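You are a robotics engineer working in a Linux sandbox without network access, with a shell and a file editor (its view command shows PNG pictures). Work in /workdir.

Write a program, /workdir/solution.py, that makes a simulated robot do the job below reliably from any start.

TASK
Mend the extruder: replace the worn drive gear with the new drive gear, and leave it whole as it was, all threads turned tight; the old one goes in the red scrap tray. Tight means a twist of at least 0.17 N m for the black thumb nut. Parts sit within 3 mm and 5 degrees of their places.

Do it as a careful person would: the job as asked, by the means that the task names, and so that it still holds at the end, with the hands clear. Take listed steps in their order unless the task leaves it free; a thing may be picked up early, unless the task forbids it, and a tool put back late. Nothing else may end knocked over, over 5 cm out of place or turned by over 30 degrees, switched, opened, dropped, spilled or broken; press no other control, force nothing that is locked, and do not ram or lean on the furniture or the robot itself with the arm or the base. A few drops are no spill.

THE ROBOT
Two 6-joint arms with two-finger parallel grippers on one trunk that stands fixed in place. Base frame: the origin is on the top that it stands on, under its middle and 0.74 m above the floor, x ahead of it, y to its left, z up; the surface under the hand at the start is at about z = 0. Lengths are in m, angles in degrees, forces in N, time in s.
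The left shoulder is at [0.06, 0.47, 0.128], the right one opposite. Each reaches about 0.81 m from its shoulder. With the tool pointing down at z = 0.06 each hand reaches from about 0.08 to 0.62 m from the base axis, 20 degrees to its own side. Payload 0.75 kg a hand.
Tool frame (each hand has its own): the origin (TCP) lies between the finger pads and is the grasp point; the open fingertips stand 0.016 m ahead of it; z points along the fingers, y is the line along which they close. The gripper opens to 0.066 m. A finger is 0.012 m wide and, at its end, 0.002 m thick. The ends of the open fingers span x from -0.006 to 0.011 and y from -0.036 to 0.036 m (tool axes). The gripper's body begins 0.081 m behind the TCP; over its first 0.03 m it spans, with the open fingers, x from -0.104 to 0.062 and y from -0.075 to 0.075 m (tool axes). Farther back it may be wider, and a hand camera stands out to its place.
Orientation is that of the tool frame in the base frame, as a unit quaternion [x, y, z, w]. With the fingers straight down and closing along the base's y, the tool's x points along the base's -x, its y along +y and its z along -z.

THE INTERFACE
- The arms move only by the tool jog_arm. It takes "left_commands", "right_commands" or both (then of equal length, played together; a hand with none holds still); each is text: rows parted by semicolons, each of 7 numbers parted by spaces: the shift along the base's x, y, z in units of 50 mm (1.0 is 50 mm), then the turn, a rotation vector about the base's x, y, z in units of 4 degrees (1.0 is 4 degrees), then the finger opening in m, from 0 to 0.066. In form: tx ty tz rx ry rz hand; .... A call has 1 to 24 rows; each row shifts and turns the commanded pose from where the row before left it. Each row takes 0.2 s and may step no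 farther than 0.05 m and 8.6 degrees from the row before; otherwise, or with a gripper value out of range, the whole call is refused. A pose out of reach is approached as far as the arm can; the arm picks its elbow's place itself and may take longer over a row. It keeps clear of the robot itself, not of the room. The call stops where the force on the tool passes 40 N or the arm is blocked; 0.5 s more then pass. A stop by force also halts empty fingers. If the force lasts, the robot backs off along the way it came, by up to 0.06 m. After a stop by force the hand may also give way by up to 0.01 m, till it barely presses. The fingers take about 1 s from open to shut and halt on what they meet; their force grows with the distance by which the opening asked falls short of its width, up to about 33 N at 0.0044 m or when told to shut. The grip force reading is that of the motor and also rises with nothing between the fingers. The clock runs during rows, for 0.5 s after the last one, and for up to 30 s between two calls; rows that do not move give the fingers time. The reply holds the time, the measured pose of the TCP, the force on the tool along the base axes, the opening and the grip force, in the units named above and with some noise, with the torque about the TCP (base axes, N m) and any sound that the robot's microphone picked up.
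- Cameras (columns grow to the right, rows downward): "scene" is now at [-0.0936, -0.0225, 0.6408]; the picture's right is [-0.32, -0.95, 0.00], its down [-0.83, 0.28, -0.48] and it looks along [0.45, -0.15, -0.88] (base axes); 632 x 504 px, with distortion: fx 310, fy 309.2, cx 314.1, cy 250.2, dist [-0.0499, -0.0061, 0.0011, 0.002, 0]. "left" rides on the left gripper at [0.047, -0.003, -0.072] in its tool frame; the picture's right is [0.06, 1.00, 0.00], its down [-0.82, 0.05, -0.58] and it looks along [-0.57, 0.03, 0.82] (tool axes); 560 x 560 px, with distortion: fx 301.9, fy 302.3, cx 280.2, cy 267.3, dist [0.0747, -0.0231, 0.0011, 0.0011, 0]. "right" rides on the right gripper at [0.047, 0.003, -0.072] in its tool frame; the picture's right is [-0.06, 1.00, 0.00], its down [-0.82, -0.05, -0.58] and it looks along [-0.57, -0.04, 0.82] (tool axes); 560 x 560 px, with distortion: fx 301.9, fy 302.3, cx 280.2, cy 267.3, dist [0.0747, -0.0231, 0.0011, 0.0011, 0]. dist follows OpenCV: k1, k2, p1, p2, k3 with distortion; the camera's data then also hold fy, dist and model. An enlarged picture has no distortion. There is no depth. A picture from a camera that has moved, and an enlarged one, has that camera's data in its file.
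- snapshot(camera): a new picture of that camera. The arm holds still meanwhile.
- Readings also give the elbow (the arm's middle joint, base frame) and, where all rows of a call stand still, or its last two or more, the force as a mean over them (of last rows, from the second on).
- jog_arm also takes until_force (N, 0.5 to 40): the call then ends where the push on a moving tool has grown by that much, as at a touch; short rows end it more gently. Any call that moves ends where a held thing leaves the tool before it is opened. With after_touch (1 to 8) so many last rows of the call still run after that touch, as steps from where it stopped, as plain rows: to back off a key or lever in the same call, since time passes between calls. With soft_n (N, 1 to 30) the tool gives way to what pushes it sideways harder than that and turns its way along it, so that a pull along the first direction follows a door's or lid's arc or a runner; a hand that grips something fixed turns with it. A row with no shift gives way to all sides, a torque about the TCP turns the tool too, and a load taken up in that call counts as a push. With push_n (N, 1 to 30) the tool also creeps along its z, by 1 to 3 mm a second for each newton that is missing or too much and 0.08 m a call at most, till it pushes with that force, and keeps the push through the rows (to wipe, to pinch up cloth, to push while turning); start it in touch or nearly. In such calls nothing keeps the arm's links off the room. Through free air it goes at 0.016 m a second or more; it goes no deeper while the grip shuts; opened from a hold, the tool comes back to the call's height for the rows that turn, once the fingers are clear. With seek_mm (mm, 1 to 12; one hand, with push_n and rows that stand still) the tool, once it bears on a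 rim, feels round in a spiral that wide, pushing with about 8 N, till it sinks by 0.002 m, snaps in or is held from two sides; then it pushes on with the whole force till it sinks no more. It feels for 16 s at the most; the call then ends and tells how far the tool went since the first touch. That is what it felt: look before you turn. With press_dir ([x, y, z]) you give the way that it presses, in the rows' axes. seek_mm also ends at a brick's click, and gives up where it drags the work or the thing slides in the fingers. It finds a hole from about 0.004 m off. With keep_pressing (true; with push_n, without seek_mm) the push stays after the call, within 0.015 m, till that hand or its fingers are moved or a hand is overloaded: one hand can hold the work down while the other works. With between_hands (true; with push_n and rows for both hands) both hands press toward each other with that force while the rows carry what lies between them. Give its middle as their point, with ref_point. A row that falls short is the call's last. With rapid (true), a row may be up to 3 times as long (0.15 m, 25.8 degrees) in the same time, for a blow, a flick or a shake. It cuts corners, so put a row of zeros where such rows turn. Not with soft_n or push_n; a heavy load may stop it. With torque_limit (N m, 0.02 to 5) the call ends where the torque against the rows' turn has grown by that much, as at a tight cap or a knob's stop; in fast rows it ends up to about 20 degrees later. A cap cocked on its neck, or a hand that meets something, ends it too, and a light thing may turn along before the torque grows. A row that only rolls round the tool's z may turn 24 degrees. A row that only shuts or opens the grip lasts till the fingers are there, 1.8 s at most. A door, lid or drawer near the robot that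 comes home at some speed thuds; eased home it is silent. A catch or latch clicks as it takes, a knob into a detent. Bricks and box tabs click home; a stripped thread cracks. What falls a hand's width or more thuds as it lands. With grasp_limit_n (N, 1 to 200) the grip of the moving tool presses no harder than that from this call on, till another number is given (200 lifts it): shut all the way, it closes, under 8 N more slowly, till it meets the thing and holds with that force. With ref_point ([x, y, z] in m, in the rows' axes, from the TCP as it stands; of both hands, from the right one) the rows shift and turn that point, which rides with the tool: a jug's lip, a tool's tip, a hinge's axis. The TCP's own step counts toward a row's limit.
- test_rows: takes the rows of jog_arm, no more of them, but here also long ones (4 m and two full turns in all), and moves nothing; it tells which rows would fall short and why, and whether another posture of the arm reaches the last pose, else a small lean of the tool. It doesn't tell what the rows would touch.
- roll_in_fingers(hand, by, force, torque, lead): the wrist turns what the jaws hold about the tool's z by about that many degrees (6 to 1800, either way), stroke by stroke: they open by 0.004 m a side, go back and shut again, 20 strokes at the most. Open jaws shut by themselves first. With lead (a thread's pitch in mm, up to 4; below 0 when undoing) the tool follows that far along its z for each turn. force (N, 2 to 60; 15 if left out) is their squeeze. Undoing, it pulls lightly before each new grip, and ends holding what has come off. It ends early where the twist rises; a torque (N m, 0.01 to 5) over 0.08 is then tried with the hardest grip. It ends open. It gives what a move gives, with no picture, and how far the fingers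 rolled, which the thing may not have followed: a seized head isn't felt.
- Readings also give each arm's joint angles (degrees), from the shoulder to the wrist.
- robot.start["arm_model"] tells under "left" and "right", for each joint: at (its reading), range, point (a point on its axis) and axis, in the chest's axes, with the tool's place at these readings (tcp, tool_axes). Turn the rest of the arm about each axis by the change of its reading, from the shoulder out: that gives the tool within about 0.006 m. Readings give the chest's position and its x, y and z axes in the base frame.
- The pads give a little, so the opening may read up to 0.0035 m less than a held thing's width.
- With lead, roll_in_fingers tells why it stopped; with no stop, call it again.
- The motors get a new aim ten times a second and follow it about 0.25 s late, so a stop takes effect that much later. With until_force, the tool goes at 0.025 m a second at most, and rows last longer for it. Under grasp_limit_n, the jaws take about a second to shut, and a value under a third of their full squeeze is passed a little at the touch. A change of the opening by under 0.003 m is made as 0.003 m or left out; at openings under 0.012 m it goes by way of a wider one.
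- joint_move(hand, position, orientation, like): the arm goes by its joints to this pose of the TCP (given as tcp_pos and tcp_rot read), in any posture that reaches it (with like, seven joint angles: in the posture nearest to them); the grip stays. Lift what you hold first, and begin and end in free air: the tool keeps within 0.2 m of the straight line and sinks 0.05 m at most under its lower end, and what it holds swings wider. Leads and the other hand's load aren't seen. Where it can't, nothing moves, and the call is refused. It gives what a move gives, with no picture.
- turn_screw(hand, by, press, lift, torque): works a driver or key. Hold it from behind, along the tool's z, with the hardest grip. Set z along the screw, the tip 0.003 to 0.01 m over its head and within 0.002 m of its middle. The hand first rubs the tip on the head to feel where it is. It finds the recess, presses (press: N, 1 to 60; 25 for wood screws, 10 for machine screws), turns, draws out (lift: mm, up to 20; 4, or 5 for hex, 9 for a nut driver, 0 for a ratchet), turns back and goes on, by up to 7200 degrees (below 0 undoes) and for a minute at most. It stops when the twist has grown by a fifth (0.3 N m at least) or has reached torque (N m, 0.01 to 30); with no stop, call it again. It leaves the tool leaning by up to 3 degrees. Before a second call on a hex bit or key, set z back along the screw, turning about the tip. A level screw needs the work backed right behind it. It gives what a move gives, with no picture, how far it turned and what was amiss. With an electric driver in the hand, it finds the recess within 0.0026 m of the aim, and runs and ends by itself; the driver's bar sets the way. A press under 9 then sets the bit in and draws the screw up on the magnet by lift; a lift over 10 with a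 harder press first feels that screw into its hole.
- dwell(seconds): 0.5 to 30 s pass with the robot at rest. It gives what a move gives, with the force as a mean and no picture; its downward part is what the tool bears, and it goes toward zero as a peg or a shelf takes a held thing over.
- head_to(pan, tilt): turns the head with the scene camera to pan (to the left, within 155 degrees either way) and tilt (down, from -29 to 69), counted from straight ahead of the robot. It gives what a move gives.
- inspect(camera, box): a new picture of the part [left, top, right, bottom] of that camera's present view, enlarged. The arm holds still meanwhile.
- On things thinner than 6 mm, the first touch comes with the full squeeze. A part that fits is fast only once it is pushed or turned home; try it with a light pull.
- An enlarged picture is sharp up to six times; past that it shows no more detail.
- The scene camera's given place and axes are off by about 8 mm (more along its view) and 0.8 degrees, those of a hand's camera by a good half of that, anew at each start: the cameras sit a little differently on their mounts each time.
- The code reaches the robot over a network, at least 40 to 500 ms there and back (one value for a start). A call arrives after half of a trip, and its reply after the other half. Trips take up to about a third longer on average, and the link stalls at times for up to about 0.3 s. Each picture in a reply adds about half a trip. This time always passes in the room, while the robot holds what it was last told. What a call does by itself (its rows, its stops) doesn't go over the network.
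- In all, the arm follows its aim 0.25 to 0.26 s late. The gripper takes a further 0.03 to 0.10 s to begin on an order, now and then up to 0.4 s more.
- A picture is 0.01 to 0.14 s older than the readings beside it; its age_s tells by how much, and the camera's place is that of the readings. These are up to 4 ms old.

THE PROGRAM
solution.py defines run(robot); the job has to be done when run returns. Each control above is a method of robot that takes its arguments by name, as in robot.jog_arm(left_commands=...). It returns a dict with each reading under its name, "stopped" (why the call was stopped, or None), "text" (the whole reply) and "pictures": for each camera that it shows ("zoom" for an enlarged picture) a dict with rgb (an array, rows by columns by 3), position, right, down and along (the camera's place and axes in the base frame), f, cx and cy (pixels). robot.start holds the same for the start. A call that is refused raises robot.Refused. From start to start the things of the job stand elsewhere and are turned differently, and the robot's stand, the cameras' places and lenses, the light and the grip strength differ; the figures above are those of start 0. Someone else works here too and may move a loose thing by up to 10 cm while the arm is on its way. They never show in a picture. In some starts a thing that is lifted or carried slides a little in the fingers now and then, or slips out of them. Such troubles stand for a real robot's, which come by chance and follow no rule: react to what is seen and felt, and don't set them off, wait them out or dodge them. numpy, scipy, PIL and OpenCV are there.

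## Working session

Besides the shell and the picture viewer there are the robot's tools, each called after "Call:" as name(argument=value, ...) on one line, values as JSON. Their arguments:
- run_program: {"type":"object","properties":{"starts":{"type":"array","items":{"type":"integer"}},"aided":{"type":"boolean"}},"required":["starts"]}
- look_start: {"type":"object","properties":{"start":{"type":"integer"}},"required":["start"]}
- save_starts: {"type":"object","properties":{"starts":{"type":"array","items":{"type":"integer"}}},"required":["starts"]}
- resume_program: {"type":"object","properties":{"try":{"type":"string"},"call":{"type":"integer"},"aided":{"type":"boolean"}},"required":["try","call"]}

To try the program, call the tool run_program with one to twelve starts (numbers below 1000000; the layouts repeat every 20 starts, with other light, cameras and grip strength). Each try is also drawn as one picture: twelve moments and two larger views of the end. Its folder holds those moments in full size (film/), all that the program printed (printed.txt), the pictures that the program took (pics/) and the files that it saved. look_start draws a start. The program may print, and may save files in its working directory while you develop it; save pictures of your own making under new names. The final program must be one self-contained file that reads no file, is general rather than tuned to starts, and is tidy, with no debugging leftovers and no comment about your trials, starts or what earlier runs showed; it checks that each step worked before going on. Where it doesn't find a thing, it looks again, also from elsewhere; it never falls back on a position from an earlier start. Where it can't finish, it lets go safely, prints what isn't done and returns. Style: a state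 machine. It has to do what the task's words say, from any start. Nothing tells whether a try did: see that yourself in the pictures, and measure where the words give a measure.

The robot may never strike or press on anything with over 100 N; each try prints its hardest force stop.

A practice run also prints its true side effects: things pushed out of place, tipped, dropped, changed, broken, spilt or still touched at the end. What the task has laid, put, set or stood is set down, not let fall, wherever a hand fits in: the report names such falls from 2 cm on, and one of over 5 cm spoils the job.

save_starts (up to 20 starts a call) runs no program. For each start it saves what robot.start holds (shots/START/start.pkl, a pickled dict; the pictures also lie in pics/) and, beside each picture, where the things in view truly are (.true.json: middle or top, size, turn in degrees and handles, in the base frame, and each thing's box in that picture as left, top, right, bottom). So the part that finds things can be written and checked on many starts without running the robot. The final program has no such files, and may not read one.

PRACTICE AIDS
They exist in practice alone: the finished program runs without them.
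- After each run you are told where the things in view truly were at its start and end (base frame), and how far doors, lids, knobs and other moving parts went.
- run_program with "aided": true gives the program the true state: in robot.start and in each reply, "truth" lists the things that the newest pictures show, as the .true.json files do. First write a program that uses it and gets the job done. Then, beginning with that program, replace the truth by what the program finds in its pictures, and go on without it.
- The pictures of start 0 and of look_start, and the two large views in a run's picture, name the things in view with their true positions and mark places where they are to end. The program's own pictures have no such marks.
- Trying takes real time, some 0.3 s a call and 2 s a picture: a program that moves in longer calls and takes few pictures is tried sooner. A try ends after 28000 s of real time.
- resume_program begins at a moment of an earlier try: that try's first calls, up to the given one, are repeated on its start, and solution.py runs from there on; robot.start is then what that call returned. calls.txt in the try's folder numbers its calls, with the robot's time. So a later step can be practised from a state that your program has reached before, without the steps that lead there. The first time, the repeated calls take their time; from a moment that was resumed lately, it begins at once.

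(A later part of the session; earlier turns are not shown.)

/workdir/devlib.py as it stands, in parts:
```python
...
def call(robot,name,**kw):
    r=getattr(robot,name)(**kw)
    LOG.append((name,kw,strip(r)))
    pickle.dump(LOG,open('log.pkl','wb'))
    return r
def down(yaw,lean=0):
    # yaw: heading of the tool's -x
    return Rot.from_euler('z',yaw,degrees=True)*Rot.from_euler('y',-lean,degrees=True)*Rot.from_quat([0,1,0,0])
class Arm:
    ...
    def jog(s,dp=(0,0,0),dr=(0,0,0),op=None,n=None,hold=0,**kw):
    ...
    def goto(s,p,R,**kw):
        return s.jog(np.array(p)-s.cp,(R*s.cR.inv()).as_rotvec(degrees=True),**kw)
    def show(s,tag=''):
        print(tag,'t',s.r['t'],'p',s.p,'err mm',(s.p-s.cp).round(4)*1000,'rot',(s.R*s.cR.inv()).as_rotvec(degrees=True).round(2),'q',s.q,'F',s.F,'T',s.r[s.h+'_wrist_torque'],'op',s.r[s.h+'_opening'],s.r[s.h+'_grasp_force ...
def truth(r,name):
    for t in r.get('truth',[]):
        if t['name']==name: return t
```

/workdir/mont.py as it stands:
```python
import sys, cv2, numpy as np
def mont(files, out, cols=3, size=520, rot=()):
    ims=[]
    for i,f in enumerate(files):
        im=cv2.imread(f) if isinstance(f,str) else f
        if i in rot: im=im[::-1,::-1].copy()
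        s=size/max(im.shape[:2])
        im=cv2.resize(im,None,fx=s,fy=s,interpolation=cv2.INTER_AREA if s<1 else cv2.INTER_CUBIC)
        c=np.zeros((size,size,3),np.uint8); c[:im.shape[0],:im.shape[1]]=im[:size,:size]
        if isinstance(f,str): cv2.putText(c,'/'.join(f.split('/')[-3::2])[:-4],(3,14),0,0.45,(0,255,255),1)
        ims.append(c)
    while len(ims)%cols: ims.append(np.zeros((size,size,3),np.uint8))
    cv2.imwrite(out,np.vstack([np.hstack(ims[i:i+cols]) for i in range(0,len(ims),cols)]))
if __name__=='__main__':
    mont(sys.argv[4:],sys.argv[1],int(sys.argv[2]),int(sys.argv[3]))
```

Call:
run_program(starts=[0], aided=true)

```text
start 0: the program ran to its end; ended at 60 s after 52 calls; force stops 0; side effects: none; picture: runs/003_start0/film.png
truly, at the start (base frame, m): extruder middle [0.32, 0.005, 0.051], turned -112.0 degrees; new drive gear middle [0.305, 0.196, 0.016], turned -65.0 degrees; extruder cover middle [0.32, 0.005, 0.084], turned -112.0 degrees; black thumb nut middle [0.311, -0.017, 0.096], turned -112.0 degrees; scrap top [0.274, -0.19, 0.004], turned -75.0 degrees; red scrap tray middle [0.274, -0.19, 0.013], turned -75.0 degrees; blue parts tray middle [0.305, 0.196, 0.006], turned -65.0 degrees; extruder leaflet middle [0.529, 0.02, 0.133], turned -91.0 degrees; teal refill coil middle [0.5, 0.42, 0.018], turned -172.0 degrees
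truly, at the end (base frame, m): extruder middle [0.32, 0.005, 0.051], turned -112.0 degrees; new drive gear middle [0.305, 0.196, 0.016], turned -65.0 degrees; extruder cover middle [0.32, 0.005, 0.084], turned -112.0 degrees; black thumb nut middle [0.311, -0.017, 0.096], turned -112.0 degrees; scrap top [0.274, -0.19, 0.004], turned -75.0 degrees; extruder leaflet middle [0.529, 0.02, 0.133], turned -91.0 degrees; red scrap tray middle [0.274, -0.19, 0.013], turned -75.0 degrees; blue parts tray middle [0.305, 0.196, 0.006], turned -65.0 degrees; teal refill coil middle [0.5, 0.42, 0.018], turned -172.0 degrees
t 46.5 p [0.3195 0.0024 0.1792] err mm [-0.5 -2.6  1.2] rot [ 0.12  0.64 -0.17] q [ 61.   43.2   0.   32.8   0.7 104.3  -6.7] F [-12.  -24.   -9.2] T [0.25, -0.2, 0.07] op 0.066 0.0 
[0, 0, 1]-1 t 47.6 p [0.3197 0.0028 0.179 ] err mm [-0.3 -2.2  3. ] rot [ 0.28  0.61 -0.17] q [ 61.   43.2   0.   32.8   0.7 104.1  -6.7] F [3.5 4.5 6.1] T [-0.28, 0.11, 0.01] op 0.066 0.0 
[0, 0, 1]-1 t 48.7 p [0.3197 0.0034 0.1779] err mm [-0.3 -1.6  3.9] rot [ 0.28  0.61 -0.17] q [ 61.   43.2   0.   33.    0.7 103.9  -6.7] F [3.5 4.9 6.2] T [-0.34, 0.12, 0.04] op 0.066 0.0 
[0, 0, 1]-1 t 49.8 p [0.3196 0.0034 0.1715] err mm [-0.4 -1.6 -0.5] rot [-0.07  0.92 -0.17] q [ 61.   43.2   0.   34.3   0.7 103.   -6.7] F [ -6.2 -10.9  -3.9] T [0.08, -0.14, 0.02] op 0.066 0.0 
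[0, 0, 1]-1 t 50.9 p [0.3194 0.0032 0.1675] err mm [-0.6 -1.8 -2.5] rot [-0.23  0.95 -0.17] q [ 61.   43.1   0.   35.1   0.7 102.5  -6.7] F [ 6.2 11.7  6.4] T [-0.29, 0.07, -0.03] op 0.066 0.0 
[0, 0, 1]-1 t 52.1 p [0.3198 0.0036 0.1656] err mm [-0.2 -1.4 -2.4] rot [-0.23  0.95 -0.17] q [ 61.   43.1   0.   35.5   0.7 102.1  -6.7] F [ 6.9 11.   6.5] T [-0.33, 0.09, 0.06] op 0.066 0.1 
[0, 0, 1]-1 t 53.2 p [0.3194 0.0032 0.1602] err mm [-0.6 -1.8 -5.8] rot [-0.58  1.27 -0.17] q [ 61.   43.1   0.   36.6   0.7 101.4  -6.7] F [ 7.7 13.9  6.9] T [-0.29, 0.08, -0.05] op 0.066 0.1 
[0, 0, 1]-1 t 54.3 p [0.3198 0.0036 0.1575] err mm [-0.2 -1.4 -6.5] rot [-0.67  1.2  -0.17] q [ 61.   43.1   0.   37.3   0.8 100.9  -6.7] F [ 9.  16.2  6. ] T [-0.33, 0.12, 0.01] op 0.066 0.0 
[0, 0, 1]-1 t 55.5 p [0.3194 0.0031 0.1543] err mm [-0.6 -1.9 -7.7] rot [-0.9   1.33 -0.17] q [ 61.   43.    0.   37.9   0.8 100.5  -6.7] F [2.8 4.6 2. ] T [-0.2, 0.02, 0.0] op 0.066 0.0 
[0, 0, 1]1 t 56.5 p [0.3194 0.0035 0.1551] err mm [-0.6 -1.5 -8.9] rot [-0.9   1.33 -0.17] q [ 61.   43.1   0.   37.7   0.8 100.6  -6.7] F [ -7.4 -12.8  -7.4] T [0.27, -0.22, -0.04] op 0.066 0.1 
[0, 0, 1]1 t 57.6 p [0.3193 0.0034 0.158 ] err mm [-0.7 -1.6 -8. ] rot [-0.74  1.3  -0.17] q [ 61.   43.1   0.   37.1   0.8 101.1  -6.7] F [ -7.9 -13.9  -6.6] T [0.23, -0.2, -0.03] op 0.066 0.0 
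[0, 0, 1]1 t 58.7 p [0.3193 0.0034 0.1623] err mm [-0.7 -1.6 -5.7] rot [-0.51  1.17 -0.17] q [ 61.   43.1   0.   36.3   0.8 101.7  -6.7] F [ -8.8 -15.4  -8. ] T [0.26, -0.22, 0.03] op 0.066 0.0 
[0, 0, 1]1 t 59.8 p [0.3191 0.003  0.1637] err mm [-0.9 -2.  -6.3] rot [-0.51  1.17 -0.17] q [ 61.   43.1   0.   35.9   0.8 102.   -6.7] F [-3.7 -6.4 -4.5] T [0.25, -0.22, -0.02] op 0.066 0.0
```

```bash
cd /workdir; d=$(ls -d runs/* | tail -1); ls $d $d/pics; cut -c1-215 $d/printed.txt
```

```text
runs/003_start0:
calls.txt
film
film.png
log.pkl
pics
printed.txt
solution.py

runs/003_start0/pics:
000_left.json
000_left.png
000_right.json
000_right.png
000_scene.json
000_scene.png
005_right.json
005_right.png
L t 1.7 p [0.2521 0.2973 0.2511] err mm [ 2.1 -2.7  1.1] rot [0.34 0.34 0.23] q [ 42.  -18.6   0.  104.9   0.   94.3  42.1] F [ 7.9 -8.8  7. ] T [0.26, 0.27, 0.07] op 0.066 0.0 
t: 1.7
left_tcp_pos: [0.2521, 0.2973, 0.2511]
left_tcp_rot: [-0.002, 1.0, 0.003, -0.003]
left_wrist_force: [7.9, -8.8, 7.0]
left_wrist_torque: [0.26, 0.27, 0.07]
left_opening: 0.066
left_grasp_force: 0.0
left_joint angles: [42.0, -18.6, 0.0, 104.9, 0.0, 94.3, 42.1]
left_elbow: [0.031, 0.496, 0.4308]
right_tcp_pos: [0.3279, -0.1347, 0.2619]
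right_tcp_rot: [-0.001, 1.0, -0.004, -0.004]
right_wrist_force: [-0.7, -2.3, -2.6]
right_wrist_torque: [0.16, 0.02, -0.03]
right_opening: 0.066
right_grasp_force: 0.0
right_joint angles: [51.4, 15.5, 0.0, 62.9, 0.0, 102.3, 51.3]
right_elbow: [0.1457, -0.3619, 0.4011]
left joints allow a turn about the tool's z of: [210.0, -130.0]
chest position: [-0.0001, -0.0003, 0.1279]
chest axes: [[1.0, 0.0, 0.0], [0.0, 1.0, 0.0], [0.0, 0.0, 1.0]]
head pan, tilt: [-18.7, 61.4] []
 t 4.4 p [0.3197 0.0015 0.1713] err mm [-0.3 -3.5  1.3] rot [ 0.06  0.73 -0.68] q [ 60.9  42.2   0.   36.1   0.6 102.1  -6.2] F [-12.3 -22.4  -8.8] T [0.2, -0.26, -0.03] op 0.066 0.2 
t: 4.4
left_tcp_pos: [0.251, 0.2991, 0.2504]
left_tcp_rot: [-0.002, 1.0, 0.003, -0.004]
left_wrist_force: [7.1, -8.0, 5.3]
left_wrist_torque: [0.27, 0.18, 0.03]
left_opening: 0.066
left_grasp_force: 0.0
left_joint angles: [41.9, -18.9, 0.0, 105.3, 0.0, 94.2, 42.0]
left_elbow: [0.029, 0.4971, 0.431]
right_tcp_pos: [0.3197, 0.0015, 0.1713]
right_tcp_rot: [-0.554, 0.832, 0.004, -0.005]
right_wrist_force: [-12.3, -22.4, -8.8]
right_wrist_torque: [0.2, -0.26, -0.03]
right_opening: 0.066
right_grasp_force: 0.2
right_joint angles: [60.9, 42.2, 0.0, 36.1, 0.6, 102.1, -6.2]
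right_elbow: [0.1789, -0.2549, 0.3099]
right joints allow a turn about the tool's z of: [180.0, -160.0]
chest position: [-0.0001, -0.0003, 0.1279]
chest axes: [[1.0, 0.0, 0.0], [0.0, 1.0, 0.0], [0.0, 0.0, 1.0]]
head pan, tilt: [-18.7, 61.4] []
hold t 6.1 p [0.3198 0.002  0.1711] err mm [-0.2 -3.   1.1] rot [ 0.06  0.73 -0.59] q [ 60.9  42.3   0.   35.9   0.6 102.1  -6.4] F [-11.5 -21.4  -7.6] T [0.21, -0.22, -0.05] op 0.066 0.1 
taken
[1, 0, 0]1 t 7.8 p [0.3202 0.003  0.1709] err mm [-1.8 -2.   0.9] rot [ 0.06  0.73 -0.43] q [ 61.   42.7   0.   35.3   0.6 102.3  -6.5] F [-13.1 -23.5  -8.6] T [0.23, -0.2, -0.05] op 0.066 0.1 
[1, 0, 0]1 t 8.8 p [0.3214 0.0035 0.1707] err mm [-2.6 -1.5  0.7] rot [ 0.22  0.7  -0.33] q [ 60.9  43.2   0.   34.3   0.7 102.7  -6.7] F [-13.5 -23.4  -9.3] T [0.25, -0.24, -0.09] op 0.066 0.1 
[1, 0, 0]1 t 9.9 p [0.3232 0.0033 0.1707] err mm [-2.8 -1.7  0.7] rot [ 0.22  0.7  -0.33] q [ 60.7  43.5   0.   33.8   0.7 102.9  -6.9] F [-14.1 -23.1  -8.2] T [0.23, -0.23, -0.05] op 0.066 0.0 
[1, 0, 0]1 t 11.1 p [0.3251 0.0031 0.1714] err mm [-2.9 -1.9  1.4] rot [ 0.22  0.7  -0.33] q [ 60.5  44.    0.   32.8   0.7 103.5  -7.1] F [-14.4 -23.8  -8.5] T [0.21, -0.23, -0.04] op 0.066 0.0 
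[1, 0, 0]-1 t 12.1 p [0.3256 0.0028 0.1694] err mm [-0.4 -2.2 -0.6] rot [-0.    0.83 -0.27] q [ 60.5  44.1   0.   33.    0.7 103.3  -7.1] F [4.7 8.6 6.3] T [-0.29, 0.08, 0.0] op 0.066 0.1 
[1, 0, 0]-1 t 13.3 p [0.3243 0.003  0.1658] err mm [ 0.3 -2.  -4.2] rot [-0.39  0.98 -0.17] q [ 60.6  44.1   0.   33.7   0.7 103.   -7.1] F [ 7.4 11.3  7.5] T [-0.33, 0.07, 0.02] op 0.066 0.1 
[1, 0, 0]-1 t 14.3 p [0.3228 0.0035 0.1633] err mm [ 0.8 -1.5 -6.7] rot [-0.61  1.11 -0.17] q [ 60.7  44.    0.   34.3   0.7 102.8  -6.9] F [ 8.4 14.3  6.8] T [-0.34, 0.11, -0.01] op 0.066 0.0 
[1, 0, 0]-1 t 15.6 p [0.3211 0.0037 0.1613] err mm [ 1.1 -1.3 -8.7] rot [-0.83  1.23 -0.17] q [ 60.9  44.    0.   34.7   0.7 102.6  -6.8] F [10.4 16.8  6.4] T [-0.34, 0.13, 0.03] op 0.066 0.0 
[1, 0, 0]-1 t 16.7 p [0.3186 0.0037 0.1552] err mm [  0.6  -1.3 -14.8] rot [-1.28  1.49 -0.17] q [ 61.1  44.    0.   36.    0.7 102.   -6.6] F [10.4 17.7  3.9] T [-0.19, 0.06, 0.03] op 0.066 0.0 
[1, 0, 0]-1 t 17.8 p [0.317  0.0043 0.1543] err mm [  1.   -0.7 -15.7] rot [-1.5   1.61 -0.17] q [ 61.3  43.9   0.   36.3   0.7 101.9  -6.4] F [15.  24.9  6.2] T [-0.28, 0.09, 0.0] op 0.066 0.0 
[1, 0, 0]-1 t 18.9 p [0.3148 0.0039 0.1514] err mm [  0.8  -1.1 -18.6] rot [-1.66  1.64 -0.27] q [ 61.5  43.5   0.   37.6   0.7 101.2  -6.2] F [15.3 27.9  6.3] T [-0.27, 0.1, 0.04] op 0.066 0.1 
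[1, 0, 0]-1 t 19.9 p [0.3129 0.0038 0.1523] err mm [  0.9  -1.2 -17.7] rot [-1.6   1.55 -0.27] q [ 61.7  43.    0.   38.3   0.7 100.9  -6. ] F [15.2 27.4  6.1] T [-0.33, 0.12, -0.01] op 0.066 0.2 
[1, 0, 0]1 t 21.0 p [0.3129 0.0041 0.1536] err mm [ -1.1  -0.9 -16.4] rot [-1.5   1.61 -0.27] q [ 61.7  43.    0.   38.1   0.7 101.   -6. ] F [-2.2 -4.1 -7.2] T [0.27, -0.21, 0.01] op 0.066 0.1 
[1, 0, 0]1 t 22.1 p [0.314  0.0045 0.1566] err mm [ -2.   -0.5 -13.4] rot [-1.12  1.46 -0.43] q [ 61.6  43.    0.   37.5   0.7 101.2  -6. ] F [-5.4 -8.6 -7.4] T [0.25, -0.19, -0.05] op 0.066 0.2 
[1, 0, 0]1 t 23.2 p [0.316  0.004  0.1622] err mm [-2.  -1.  -7.8] rot [-0.77  1.14 -0.43] q [ 61.4  43.    0.   36.4   0.7 101.9  -6.2] F [ -8.4 -11.9  -7.7] T [0.24, -0.19, -0.06] op 0.066 0.1 
[1, 0, 0]1 t 24.3 p [0.3172 0.0042 0.1646] err mm [-2.8 -0.8 -5.4] rot [-0.55  1.01 -0.27] q [ 61.2  43.    0.   35.9   0.7 102.1  -6.3] F [-10.1 -16.5  -8.6] T [0.26, -0.2, -0.05] op 0.066 0.2 
[0, 1, 0]1 t 25.4 p [0.3183 0.0047 0.1698] err mm [-1.7 -2.3 -0.2] rot [ 0.06  0.73 -0.27] q [ 61.2  43.1   0.   34.8   0.7 102.5  -6.4] F [-11.5 -22.9  -8.2] T [0.28, -0.25, -0.04] op 0.066 0.1 
[0, 1, 0]1 t 26.5 p [0.3193 0.0065 0.1706] err mm [-0.7 -2.5  0.6] rot [ 0.22  0.7  -0.27] q [ 61.2  43.9   0.   33.1   0.7 103.3  -6.4] F [-13.4 -23.8  -8.4] T [0.24, -0.18, -0.02] op 0.066 0.0 
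[0, 1, 0]1 t 27.6 p [0.3197 0.0077 0.1707] err mm [-0.3 -3.3  0.7] rot [ 0.06  0.73 -0.27] q [ 61.2  44.6   0.   31.7   0.7 104.   -6.4] F [-12.5 -24.5  -8.8] T [0.26, -0.17, 0.04] op 0.066 0.0 
[0, 1, 0]1 t 28.7 p [0.3204 0.01   0.1707] err mm [ 0.4 -3.   0.7] rot [ 0.22  0.7  -0.27] q [ 61.3  45.8   0.   29.6   0.7 104.9  -6.3] F [-12.8 -22.8  -8.6] T [0.26, -0.18, 0.01] op 0.066 0.1 
[0, 1, 0]-1 t 29.7 p [0.3195 0.0092 0.166 ] err mm [-0.5 -1.8 -4. ] rot [-0.39  0.98 -0.27] q [ 61.3  45.7   0.   30.6   0.7 104.5  -6.3] F [ 6.7 12.3  5.9] T [-0.26, 0.1, 0.01] op 0.066 0.0 
[0, 1, 0]-1 t 30.9 p [0.3191 0.0083 0.1604] err mm [-0.9 -0.7 -9.6] rot [-0.93  1.17 -0.27] q [ 61.3  45.7   0.   31.8   0.7 104.   -6.3] F [10.4 19.1  7.8] T [-0.31, 0.11, 0.01] op 0.066 0.0 
[0, 1, 0]-1 t 32.0 p [0.3187 0.0073 0.1512] err mm [ -1.3   0.3 -18.8] rot [-1.66  1.64 -0.27] q [ 61.3  45.6   0.   33.8   0.7 102.9  -6.3] F [15.4 27.8  6.8] T [-0.3, 0.13, -0.02] op 0.066 0.1 
[0, 1, 0]-1 t 33.1 p [0.3182 0.0059 0.1517] err mm [ -1.8   0.9 -18.3] rot [-1.63  1.8  -0.27] q [ 61.3  44.9   0.   34.9   0.7 102.5  -6.3] F [15.1 28.2  6.4] T [-0.26, 0.16, -0.04] op 0.066 0.1 
[0, 1, 0]-1 t 34.2 p [0.3183 0.0037 0.1509] err mm [ -1.7   0.7 -19.1] rot [-1.79  1.83 -0.27] q [ 61.1  44.2   0.   36.4   0.7 101.8  -6.5] F [15.4 28.4  6.8] T [-0.28, 0.12, -0.05] op 0.066 0.0 
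[0, 1, 0]-1 t 35.3 p [0.3179 0.0017 0.1521] err mm [ -2.1   0.7 -17.9] rot [-1.63  1.8  -0.27] q [ 61.1  43.3   0.   37.9   0.7 101.2  -6.5] F [14.9 27.6  7.6] T [-0.29, 0.09, -0.01] op 0.066 0.1 
[0, 1, 0]-1 t 36.4 p [ 0.3182 -0.0002  0.1516] err mm [ -1.8   0.8 -18.4] rot [-1.63  1.8  -0.27] q [ 60.9  42.7   0.   39.1   0.7 100.6  -6.7] F [14.  28.4  7. ] T [-0.29, 0.14, -0.08] op 0.066 0.1 
[0, 1, 0]-1 t 37.5 p [ 0.3183 -0.0029  0.1527] err mm [ -1.7   0.1 -17.3] rot [-1.63  1.8  -0.27] q [ 60.8  41.9   0.   40.3   0.7 100.1  -6.8] F [14.6 27.5  5.7] T [-0.29, 0.13, -0.05] op 0.066 0.0 
[0, 1, 0]1 t 38.6 p [ 0.3185 -0.0029  0.153 ] err mm [ -1.5  -1.9 -17. ] rot [-1.57  1.71 -0.27] q [ 60.8  41.8   0.   40.4   0.7 100.1  -6.8] F [-0.3  0.4 -5.6] T [0.02, -0.04, -0.02] op 0.066 0.0 
[0, 1, 0]1 t 39.7 p [ 0.3195 -0.0011  0.1602] err mm [-0.5 -2.1 -9.8] rot [-0.74  1.3  -0.27] q [ 60.8  41.9   0.   38.9   0.7 100.6  -6.8] F [ -6.4 -11.9  -8. ] T [0.22, -0.13, 0.02] op 0.066 0.2 
[0, 1, 0]1 t 40.8 p [0.32   0.0001 0.1647] err mm [ 0.  -2.9 -5.3] rot [-0.39  0.98 -0.27] q [ 60.8  41.9   0.   38.    0.7 101.   -6.8] F [ -9.7 -17.5  -7.5] T [0.25, -0.16, -0.01] op 0.066 0.1 
[0, 1, 0]1 t 41.9 p [0.3195 0.0019 0.171 ] err mm [-0.5 -3.1  1. ] rot [ 0.12  0.64 -0.17] q [ 60.9  42.2   0.   36.2   0.7 101.9  -6.7] F [-12.6 -23.2  -8.4] T [0.29, -0.2, 0.0] op 0.066 0.1 
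[0, 0, 1]1 t 43.3 p [0.3194 0.0023 0.1727] err mm [-0.6 -2.7  0.7] rot [ 0.12  0.64 -0.17] q [ 60.9  42.5   0.   35.3   0.7 102.5  -6.7] F [-13.  -22.8  -8.7] T [0.22, -0.14, 0.03] op 0.066 0.0 
[0, 0, 1]1 t 44.4 p [0.3196 0.0027 0.1747] err mm [-0.4 -2.3  0.7] rot [ 0.12  0.64 -0.17] q [ 61.   42.7   0.   34.5   0.7 103.   -6.7] F [-12.5 -24.6  -8.7] T [0.26, -0.22, 0.01] op 0.066 0.1 
[0, 0, 1]1 t 45.5 p [0.3193 0.0024 0.1768] err mm [-0.7 -2.6  0.8] rot [ 0.12  0.64 -0.17] q [ 61.   43.    0.   33.6   0.7 103.7  -6.7] F [-13.8 -23.6  -8.3] T [0.25, -0.17, 0.03] op 0.066 0.0 
[0, 0, 1]1 t 46.5 p [0.3195 0.0024 0.1792] err mm [-0.5 -2.6  1.2] rot [ 0.12  0.64 -0.17] q [ 61.   43.2   0.   32.8   0.7 104.3  -6.7] F [-12.  -24.   -9.2] T [0.25, -0.2, 0.07] op 0.066 0.0 
[0, 0, 1]-1 t 47.6 p [0.3197 0.0028 0.179 ] err mm [-0.3 -2.2  3. ] rot [ 0.28  0.61 -0.17] q [ 61.   43.2   0.   32.8   0.7 104.1  -6.7] F [3.5 4.5 6.1] T [-0.28, 0.11, 0.01] op 0.066 0.0 
[0, 0, 1]-1 t 48.7 p [0.3197 0.0034 0.1779] err mm [-0.3 -1.6  3.9] rot [ 0.28  0.61 -0.17] q [ 61.   43.2   0.   33.    0.7 103.9  -6.7] F [3.5 4.9 6.2] T [-0.34, 0.12, 0.04] op 0.066 0.0 
[0, 0, 1]-1 t 49.8 p [0.3196 0.0034 0.1715] err mm [-0.4 -1.6 -0.5] rot [-0.07  0.92 -0.17] q [ 61.   43.2   0.   34.3   0.7 103.   -6.7] F [ -6.2 -10.9  -3.9] T [0.08, -0.14, 0.02] op 0.066 0.0 
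[0, 0, 1]-1 t 50.9 p [0.3194 0.0032 0.1675] err mm [-0.6 -1.8 -2.5] rot [-0.23  0.95 -0.17] q [ 61.   43.1   0.   35.1   0.7 102.5  -6.7] F [ 6.2 11.7  6.4] T [-0.29, 0.07, -0.03] op 0.066 0.0 
[0, 0, 1]-1 t 52.1 p [0.3198 0.0036 0.1656] err mm [-0.2 -1.4 -2.4] rot [-0.23  0.95 -0.17] q [ 61.   43.1   0.   35.5   0.7 102.1  -6.7] F [ 6.9 11.   6.5] T [-0.33, 0.09, 0.06] op 0.066 0.1 
[0, 0, 1]-1 t 53.2 p [0.3194 0.0032 0.1602] err mm [-0.6 -1.8 -5.8] rot [-0.58  1.27 -0.17] q [ 61.   43.1   0.   36.6   0.7 101.4  -6.7] F [ 7.7 13.9  6.9] T [-0.29, 0.08, -0.05] op 0.066 0.1 
[0, 0, 1]-1 t 54.3 p [0.3198 0.0036 0.1575] err mm [-0.2 -1.4 -6.5] rot [-0.67  1.2  -0.17] q [ 61.   43.1   0.   37.3   0.8 100.9  -6.7] F [ 9.  16.2  6. ] T [-0.33, 0.12, 0.01] op 0.066 0.0 
[0, 0, 1]-1 t 55.5 p [0.3194 0.0031 0.1543] err mm [-0.6 -1.9 -7.7] rot [-0.9   1.33 -0.17] q [ 61.   43.    0.   37.9   0.8 100.5  -6.7] F [2.8 4.6 2. ] T [-0.2, 0.02, 0.0] op 0.066 0.0 
[0, 0, 1]1 t 56.5 p [0.3194 0.0035 0.1551] err mm [-0.6 -1.5 -8.9] rot [-0.9   1.33 -0.17] q [ 61.   43.1   0.   37.7   0.8 100.6  -6.7] F [ -7.4 -12.8  -7.4] T [0.27, -0.22, -0.04] op 0.066 0.1 
[0, 0, 1]1 t 57.6 p [0.3193 0.0034 0.158 ] err mm [-0.7 -1.6 -8. ] rot [-0.74  1.3  -0.17] q [ 61.   43.1   0.   37.1   0.8 101.1  -6.7] F [ -7.9 -13.9  -6.6] T [0.23, -0.2, -0.03] op 0.066 0.0 
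[0, 0, 1]1 t 58.7 p [0.3193 0.0034 0.1623] err mm [-0.7 -1.6 -5.7] rot [-0.51  1.17 -0.17] q [ 61.   43.1   0.   36.3   0.8 101.7  -6.7] F [ -8.8 -15.4  -8. ] T [0.26, -0.22, 0.03] op 0.066 0.0 
[0, 0, 1]1 t 59.8 p [0.3191 0.003  0.1637] err mm [-0.9 -2.  -6.3] rot [-0.51  1.17 -0.17] q [ 61.   43.1   0.   35.9   0.8 102.   -6.7] F [-3.7 -6.4 -4.5] T [0.25, -0.22, -0.02] op 0.066 0.0 
```

```bash
cd /workdir; cat > kin.py <<'EOF'
import numpy as np
from scipy.spatial.transform import Rotation as Rot
JI=[0,1,3,4,5,6]
class Kin:
    def __init__(s,start,h):
        m=start['arm_model'][h]
        s.h=h; s.sg=1 if h=='right' else -1
        s.base=np.array([0.06,-0.47*s.sg,0.128])
    def fk(s,q,jac=False):
        q=np.radians(q); R=np.eye(3); p=s.base.copy(); ax=[];pt=[]
        for a,v,l in zip(q,([0,0,s.sg],[0,1,0],[0,1,0],[0,0,s.sg],[0,1,0],[0,0,s.sg]),([0,0,0],[.06,0,.3],[0,0,.3],[0,0,0],[0,0,.1998],[0,0,0])):
            ax.append(R@v);pt.append(p)
            R=R@Rot.from_rotvec(a*np.array(v,float)).as_matrix(); p=p+R@l
        if jac:
            J=np.array([np.r_[np.cross(a,p-o),a] for a,o in zip(ax,pt)]).T
            return p,R,J
        return p,R
    def ik(s,p,R,q):
        q=np.array(q,float)
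        for i in range(50):
            p0,R0,J=s.fk(q,True)
            e=np.r_[p-p0,Rot.from_matrix(R@R0.T).as_rotvec()]
            d=np.degrees(np.linalg.solve(J.T@J+1e-8*np.eye(6),J.T@e))
            q+=d/max(1,np.abs(d).max()/15)
            if np.abs(d).max()<1e-4: break
        return q
EOF
cat > an1.py <<'EOF'
import pickle,sys
from kin import *
import matplotlib; matplotlib.use('Agg'); import matplotlib.pyplot as plt
np.set_printoptions(precision=3, suppress=True, linewidth=160)
st=pickle.load(open('shots/0/start.pkl','rb'))
L=pickle.load(open('runs/003_start0/log.pkl','rb'))
for h in ('left','right'):
    K=Kin(st,h); m=st['arm_model'][h]
    p,R=K.fk(np.array(m['at'])[JI]); print(p-m['tcp'], R.T-np.array(m['tool_axes']))
cp=np.array(st['right_tcp_pos']);cR=Rot.from_quat(st['right_tcp_rot'])
Q=[];C=[];T=[]
for n,kw,r in L:
    if 'right_commands' not in kw: continue
    for row in kw['right_commands'].split(';'):
        v=np.array(row.split(),float); cp=cp+v[:3]*.05; cR=Rot.from_rotvec(v[3:6]*4,degrees=True)*cR
    q=np.array(r['right_joint angles'])[JI]
    qm=K.ik(np.array(r['right_tcp_pos']),Rot.from_quat(r['right_tcp_rot']).as_matrix(),q)
    Q.append(np.r_[q,qm]);C.append(K.ik(cp,cR.as_matrix(),q))
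    T.append(K.fk(q,True)[2].T@np.r_[r['right_wrist_force'],r['right_wrist_torque']])
Q=np.array(Q);C=np.array(C);T=np.array(T)
print(np.mean(Q[:,:6]-Q[:,6:],0),np.std(Q[:,:6]-Q[:,6:],0))
f,a=plt.subplots(6,3,figsize=(15,12))
for j in range(6):
    a[j,0].plot(Q[:,j],'.-');a[j,0].plot(C[:,j],'.-');a[j,1].plot(C[:,j]-Q[:,j],'.-');a[j,2].plot(C[:,j]-Q[:,j],T[:,j],'.')
plt.tight_layout();plt.savefig('tmp/a.png',dpi=90)
EOF
python3 an1.py
```

```text
Traceback (most recent call last):
  File "/workdir/an1.py", line 3, in <module>
    import matplotlib; matplotlib.use('Agg'); import matplotlib.pyplot as plt
    ^^^^^^^^^^^^^^^^^
ModuleNotFoundError: No module named 'matplotlib'
```

```bash
cd /workdir; pip list 2>/dev/null; cat > plot.py <<'EOF'
import numpy as np, cv2
COL=[(200,0,0),(0,0,220),(0,140,0),(0,140,220),(160,0,160),(0,0,0)]
def panel(series,w=480,h=170,title='',line=True):
    im=np.full((h,w,3),255,np.uint8)
    S=[(np.arange(len(s)),np.asarray(s,float)) if not isinstance(s,tuple) else (np.asarray(s[0],float),np.asarray(s[1],float)) for s in series]
    x0=min(np.nanmin(s[0]) for s in S);x1=max(np.nanmax(s[0]) for s in S);y0=min(np.nanmin(s[1]) for s in S);y1=max(np.nanmax(s[1]) for s in S)
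    x1+=1e-9;y1+=1e-9
    X=lambda x:(55+(x-x0)/(x1-x0)*(w-65)).astype(int); Y=lambda y:(h-18-(y-y0)/(y1-y0)*(h-32)).astype(int)
    for t in np.linspace(0,1,5):
        y=Y(np.array(y0+t*(y1-y0)));cv2.line(im,(55,int(y)),(w,int(y)),(220,220,220));cv2.putText(im,'%.3g'%(y0+t*(y1-y0)),(0,int(y)+4),0,0.38,(0,0,0))
        x=X(np.array(x0+t*(x1-x0)));cv2.putText(im,'%.3g'%(x0+t*(x1-x0)),(int(x)-20,h-3),0,0.38,(0,0,0))
    for k,(x,y) in enumerate(S):
        ok=np.isfinite(y);P=np.c_[X(x[ok]),Y(y[ok])]
        if line: cv2.polylines(im,[P.astype(np.int32)],False,COL[k%6],1,cv2.LINE_AA)
        for p in P: cv2.circle(im,(int(p[0]),int(p[1])),2,COL[k%6],-1)
    cv2.putText(im,title,(60,10),0,0.4,(0,0,0))
    return im
def grid(rows,out): cv2.imwrite(out,np.vstack([np.hstack(r) for r in rows]))
EOF
sed -i '/matplotlib/d;/^f,a=plt/,$d' an1.py; cat >> an1.py <<'EOF'
from plot import *
grid([[panel([Q[:,j],C[:,j]],title='q%d'%j),panel([C[:,j]-Q[:,j]],title='cmd-q'),panel([(C[:,j]-Q[:,j],T[:,j])],line=False,title='tau')] for j in range(6)],'tmp/a.png')
EOF
python3 an1.py
```

```text
[ 0.    -0.     0.128] [[ 0.     0.001  0.001]
 [ 0.001 -0.    -0.   ]
 [-0.001 -0.    -0.   ]]
[0.    0.    0.128] [[ 0.    -0.001  0.001]
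 [-0.001 -0.    -0.   ]
 [-0.001 -0.    -0.   ]]
[ 0.009  0.146 -0.192 -0.011  0.097 -0.015] [0.037 0.096 0.182 0.06  0.122 0.043]
```

View /workdir/tmp/a.png

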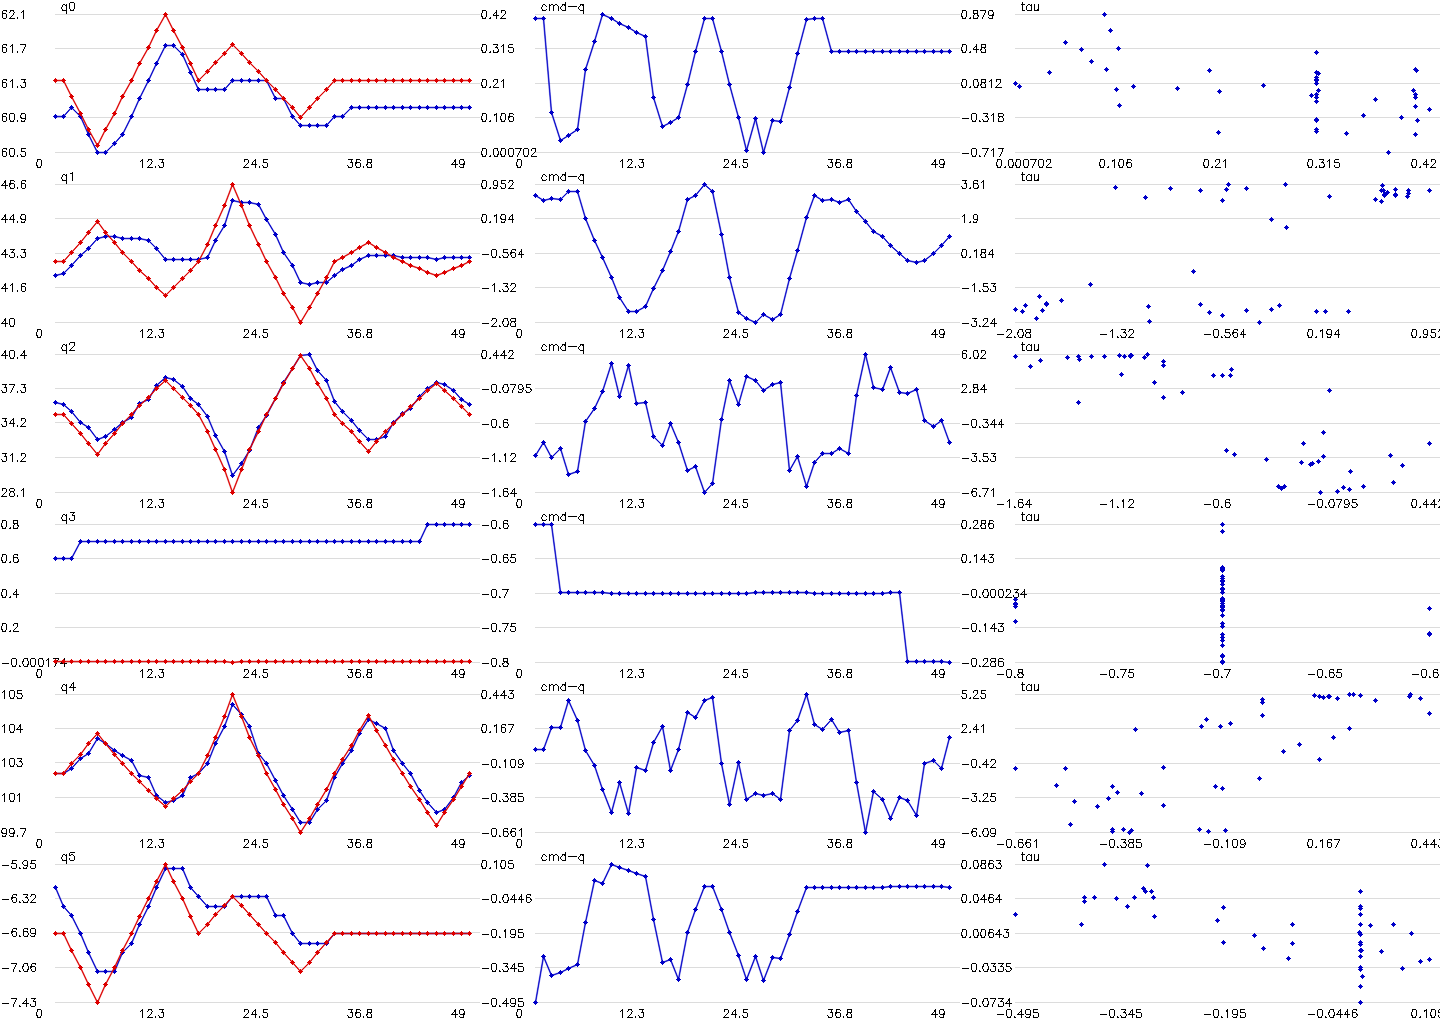

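```bash
cd /workdir; cat > exp.py <<'EOF'
def run(robot):
    A=Arm(robot,'right'); A.cR=down(0)
    e=truth(robot.start,'extruder'); c=np.array(e['centre']); yaw=e['yaw']
    L=Arm(robot,'left'); L.cR=down(0)
    L.goto([0.25,0.33,0.25],down(0))
    for dy,z in ((90,0.15),(135,0.15),(180,0.15),(225,0.15),(270,0.15),(180,0.20),(90,0.20),(0,0.20),(0,0.15),(45,.15)):
        A.goto([c[0],c[1],z],down(yaw+dy),hold=2); A.show()
        call(robot,'snapshot',camera='right')
        call(robot,'inspect',camera='right',box=[140,0,420,280])
    A.goto([c[0]-0.1,c[1]-0.1,0.15],down(0),hold=2)
    for op in (0.05,0.03,0.02,0.01,0.0):
        A.jog(op=op,hold=6);A.show()
        call(robot,'snapshot',camera='right')
EOF
cat devlib.py exp.py > solution.py
```

```text
(no output)
```

Call:
run_program(starts=[1], aided=true)

```text
start 1: the program ran to its end; ended at 48 s after 42 calls; force stops 0; side effects: none; picture: runs/004_start1/film.png
truly, at the start (base frame, m): extruder middle [0.238, 0.0, 0.051], turned -96.0 degrees; new drive gear middle [0.234, 0.17, 0.016], turned -86.0 degrees; extruder cover middle [0.238, 0.0, 0.084], turned -96.0 degrees; black thumb nut middle [0.236, -0.024, 0.096], turned -96.0 degrees; scrap top [0.24, -0.185, 0.004], turned -105.0 degrees; extruder leaflet middle [0.476, -0.073, 0.133], turned -90.0 degrees; red scrap tray middle [0.24, -0.185, 0.013], turned -105.0 degrees; blue parts tray middle [0.234, 0.17, 0.006], turned -86.0 degrees; teal refill coil middle [0.45, 0.42, 0.018], turned -172.0 degrees
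truly, at the end (base frame, m): extruder middle [0.238, 0.0, 0.051], turned -96.0 degrees; new drive gear middle [0.234, 0.17, 0.016], turned -86.0 degrees; extruder cover middle [0.238, 0.0, 0.084], turned -96.0 degrees; black thumb nut middle [0.236, -0.024, 0.096], turned -96.0 degrees; scrap top [0.24, -0.185, 0.004], turned -105.0 degrees; red scrap tray middle [0.24, -0.185, 0.013], turned -105.0 degrees; blue parts tray middle [0.234, 0.17, 0.006], turned -86.0 degrees; teal refill coil middle [0.45, 0.42, 0.018], turned -172.0 degrees; extruder leaflet middle [0.476, -0.073, 0.133], turned -90.0 degrees
39 -0.21] q [69.2 30.4  0.  60.9  0.3 89.2 30.4] F [ -6.1 -14.8  -4.1] T [0.13, -0.19, -0.06] op 0.0659 0.1 
 t 10.1 p [ 0.237  -0.0019  0.1502] err mm [-1.  -1.9  0.2] rot [-0.77  0.69  0.09] q [ 69.2  30.6   0.   60.6   0.4  89.8 -15. ] F [ -5.4 -14.9  -3.7] T [0.15, -0.17, -0.04] op 0.0659 0.1 
 t 12.8 p [ 0.2367 -0.0022  0.149 ] err mm [-1.3 -2.2 -1. ] rot [-1.09  0.9  -0.08] q [ 69.1  30.8   0.   60.4   0.4  90.2 -59.8] F [ -7.7 -19.   -6.3] T [0.39, -0.15, -0.07] op 0.0659 0.0 
 t 15.6 p [ 0.238  -0.0026  0.1497] err mm [ 0.  -2.6 -0.3] rot [-1.23  0.52 -0.07] q [  69.1   30.9    0.    60.2    0.    90.3 -104.8] F [ -4.9 -12.8  -3.1] T [0.09, -0.19, -0.02] op 0.0659 0.0 
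 t 19.6 p [ 0.2374 -0.0003  0.1996] err mm [-0.6 -0.3 -0.4] rot [-0.68  0.93  0.16] q [ 69.1  32.    0.   48.8   0.6 100.3 -15.1] F [-1.3 -4.6  0.5] T [-0.39, 0.03, 0.02] op 0.0659 0.1 
 t 23.5 p [0.2383 0.0005 0.1982] err mm [ 0.3  0.5 -1.8] rot [-0.67  0.26  0.38] q [69.2 32.   0.  48.9  0.  99.8 74.8] F [ -4.4 -12.9  -6.3] T [0.41, -0.2, 0.05] op 0.0659 0.0 
 t 27.4 p [ 0.2374 -0.0013  0.1997] err mm [-0.6 -1.3 -0.3] rot [-1.38 -0.01  0.32] q [ 69.4  32.    0.   48.6  -0.4 100.6 165. ] F [ -7.7 -22.  -10.1] T [0.36, -0.23, 0.0] op 0.0659 0.1 
 t 29.4 p [ 0.2379 -0.0005  0.145 ] err mm [-0.1 -0.5 -5. ] rot [-2.09  0.43  0.41] q [ 69.4  32.    0.   59.3  -0.4  90.8 165. ] F [ 5.3 15.7  5.1] T [-0.45, 0.03, 0.04] op 0.0659 0.0 
 t 32.1 p [ 0.2375 -0.0004  0.1404] err mm [-0.5 -0.4 -9.6] rot [-2.06  0.47 -0.18] q [ 69.4  31.9   0.   60.2  -0.3  89.9 120.6] F [ 1.3  6.1 -0.3] T [0.04, 0.06, -0.03] op 0.0659 0.1 
 t 37.5 p [ 0.1385 -0.1004  0.1457] err mm [ 0.5 -0.4 -4.3] rot [-1.6   0.11 -0.  ] q [78.1  6.4  0.  97.9 -0.2 77.3 78.1] F [ 3.8 14.6  2.4] T [-0.3, -0.04, 0.08] op 0.05 0.1 
 t 40.1 p [ 0.1383 -0.1006  0.146 ] err mm [ 0.3 -0.6 -4. ] rot [-1.6   0.11  0.11] q [78.1  6.3  0.  98.  -0.2 77.3 78.1] F [ 1.1  7.8 -1.8] T [0.1, -0.09, 0.05] op 0.0299 0.0 
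 t 42.6 p [ 0.1383 -0.1007  0.1461] err mm [ 0.3 -0.7 -3.9] rot [-1.49  0.11  0.11] q [78.1  6.3  0.  98.  -0.1 77.3 78.1] F [ 2.3  8.2 -1.1] T [-0.18, -0.05, 0.01] op 0.0202 0.0 
 t 45.1 p [ 0.1383 -0.1008  0.1463] err mm [ 0.3 -0.8 -3.7] rot [-1.49  0.11  0.11] q [78.1  6.2  0.  98.  -0.1 77.3 78.1] F [2.1 8.7 0.1] T [-0.17, -0.08, 0.01] op 0.0101 0.1 
 t 47.6 p [ 0.1382 -0.101   0.1464] err mm [ 0.2 -1.  -3.6] rot [-1.49  0.11  0.11] q [78.1  6.2  0.  98.1 -0.1 77.3 78.1] F [ 1.1  9.  -0.6] T [-0.18, -0.01, 0.03] op 0.0 25.3
```

```bash
cd /workdir; d=$(ls -d runs/* | tail -1); ls $d/pics/*png | xargs -n1 basename | tr '\n' ' '; python3 mont.py tmp/a.png 5 400 $(ls $d/pics/*right.png | tail -n +2)
```

```text
000_left.png 000_right.png 000_scene.png 003_right.png 004_zoom.png 007_right.png 008_zoom.png 011_right.png 012_zoom.png 014_right.png 015_zoom.png 018_right.png 019_zoom.png 021_right.png 022_zoom.png 025_right.png 026_zoom.png 028_right.png 029_zoom.png 032_right.png 033_zoom.png 035_right.png 036_zoom.png 040_right.png 043_right.png 045_right.png 048_right.png 050_right.png 
```

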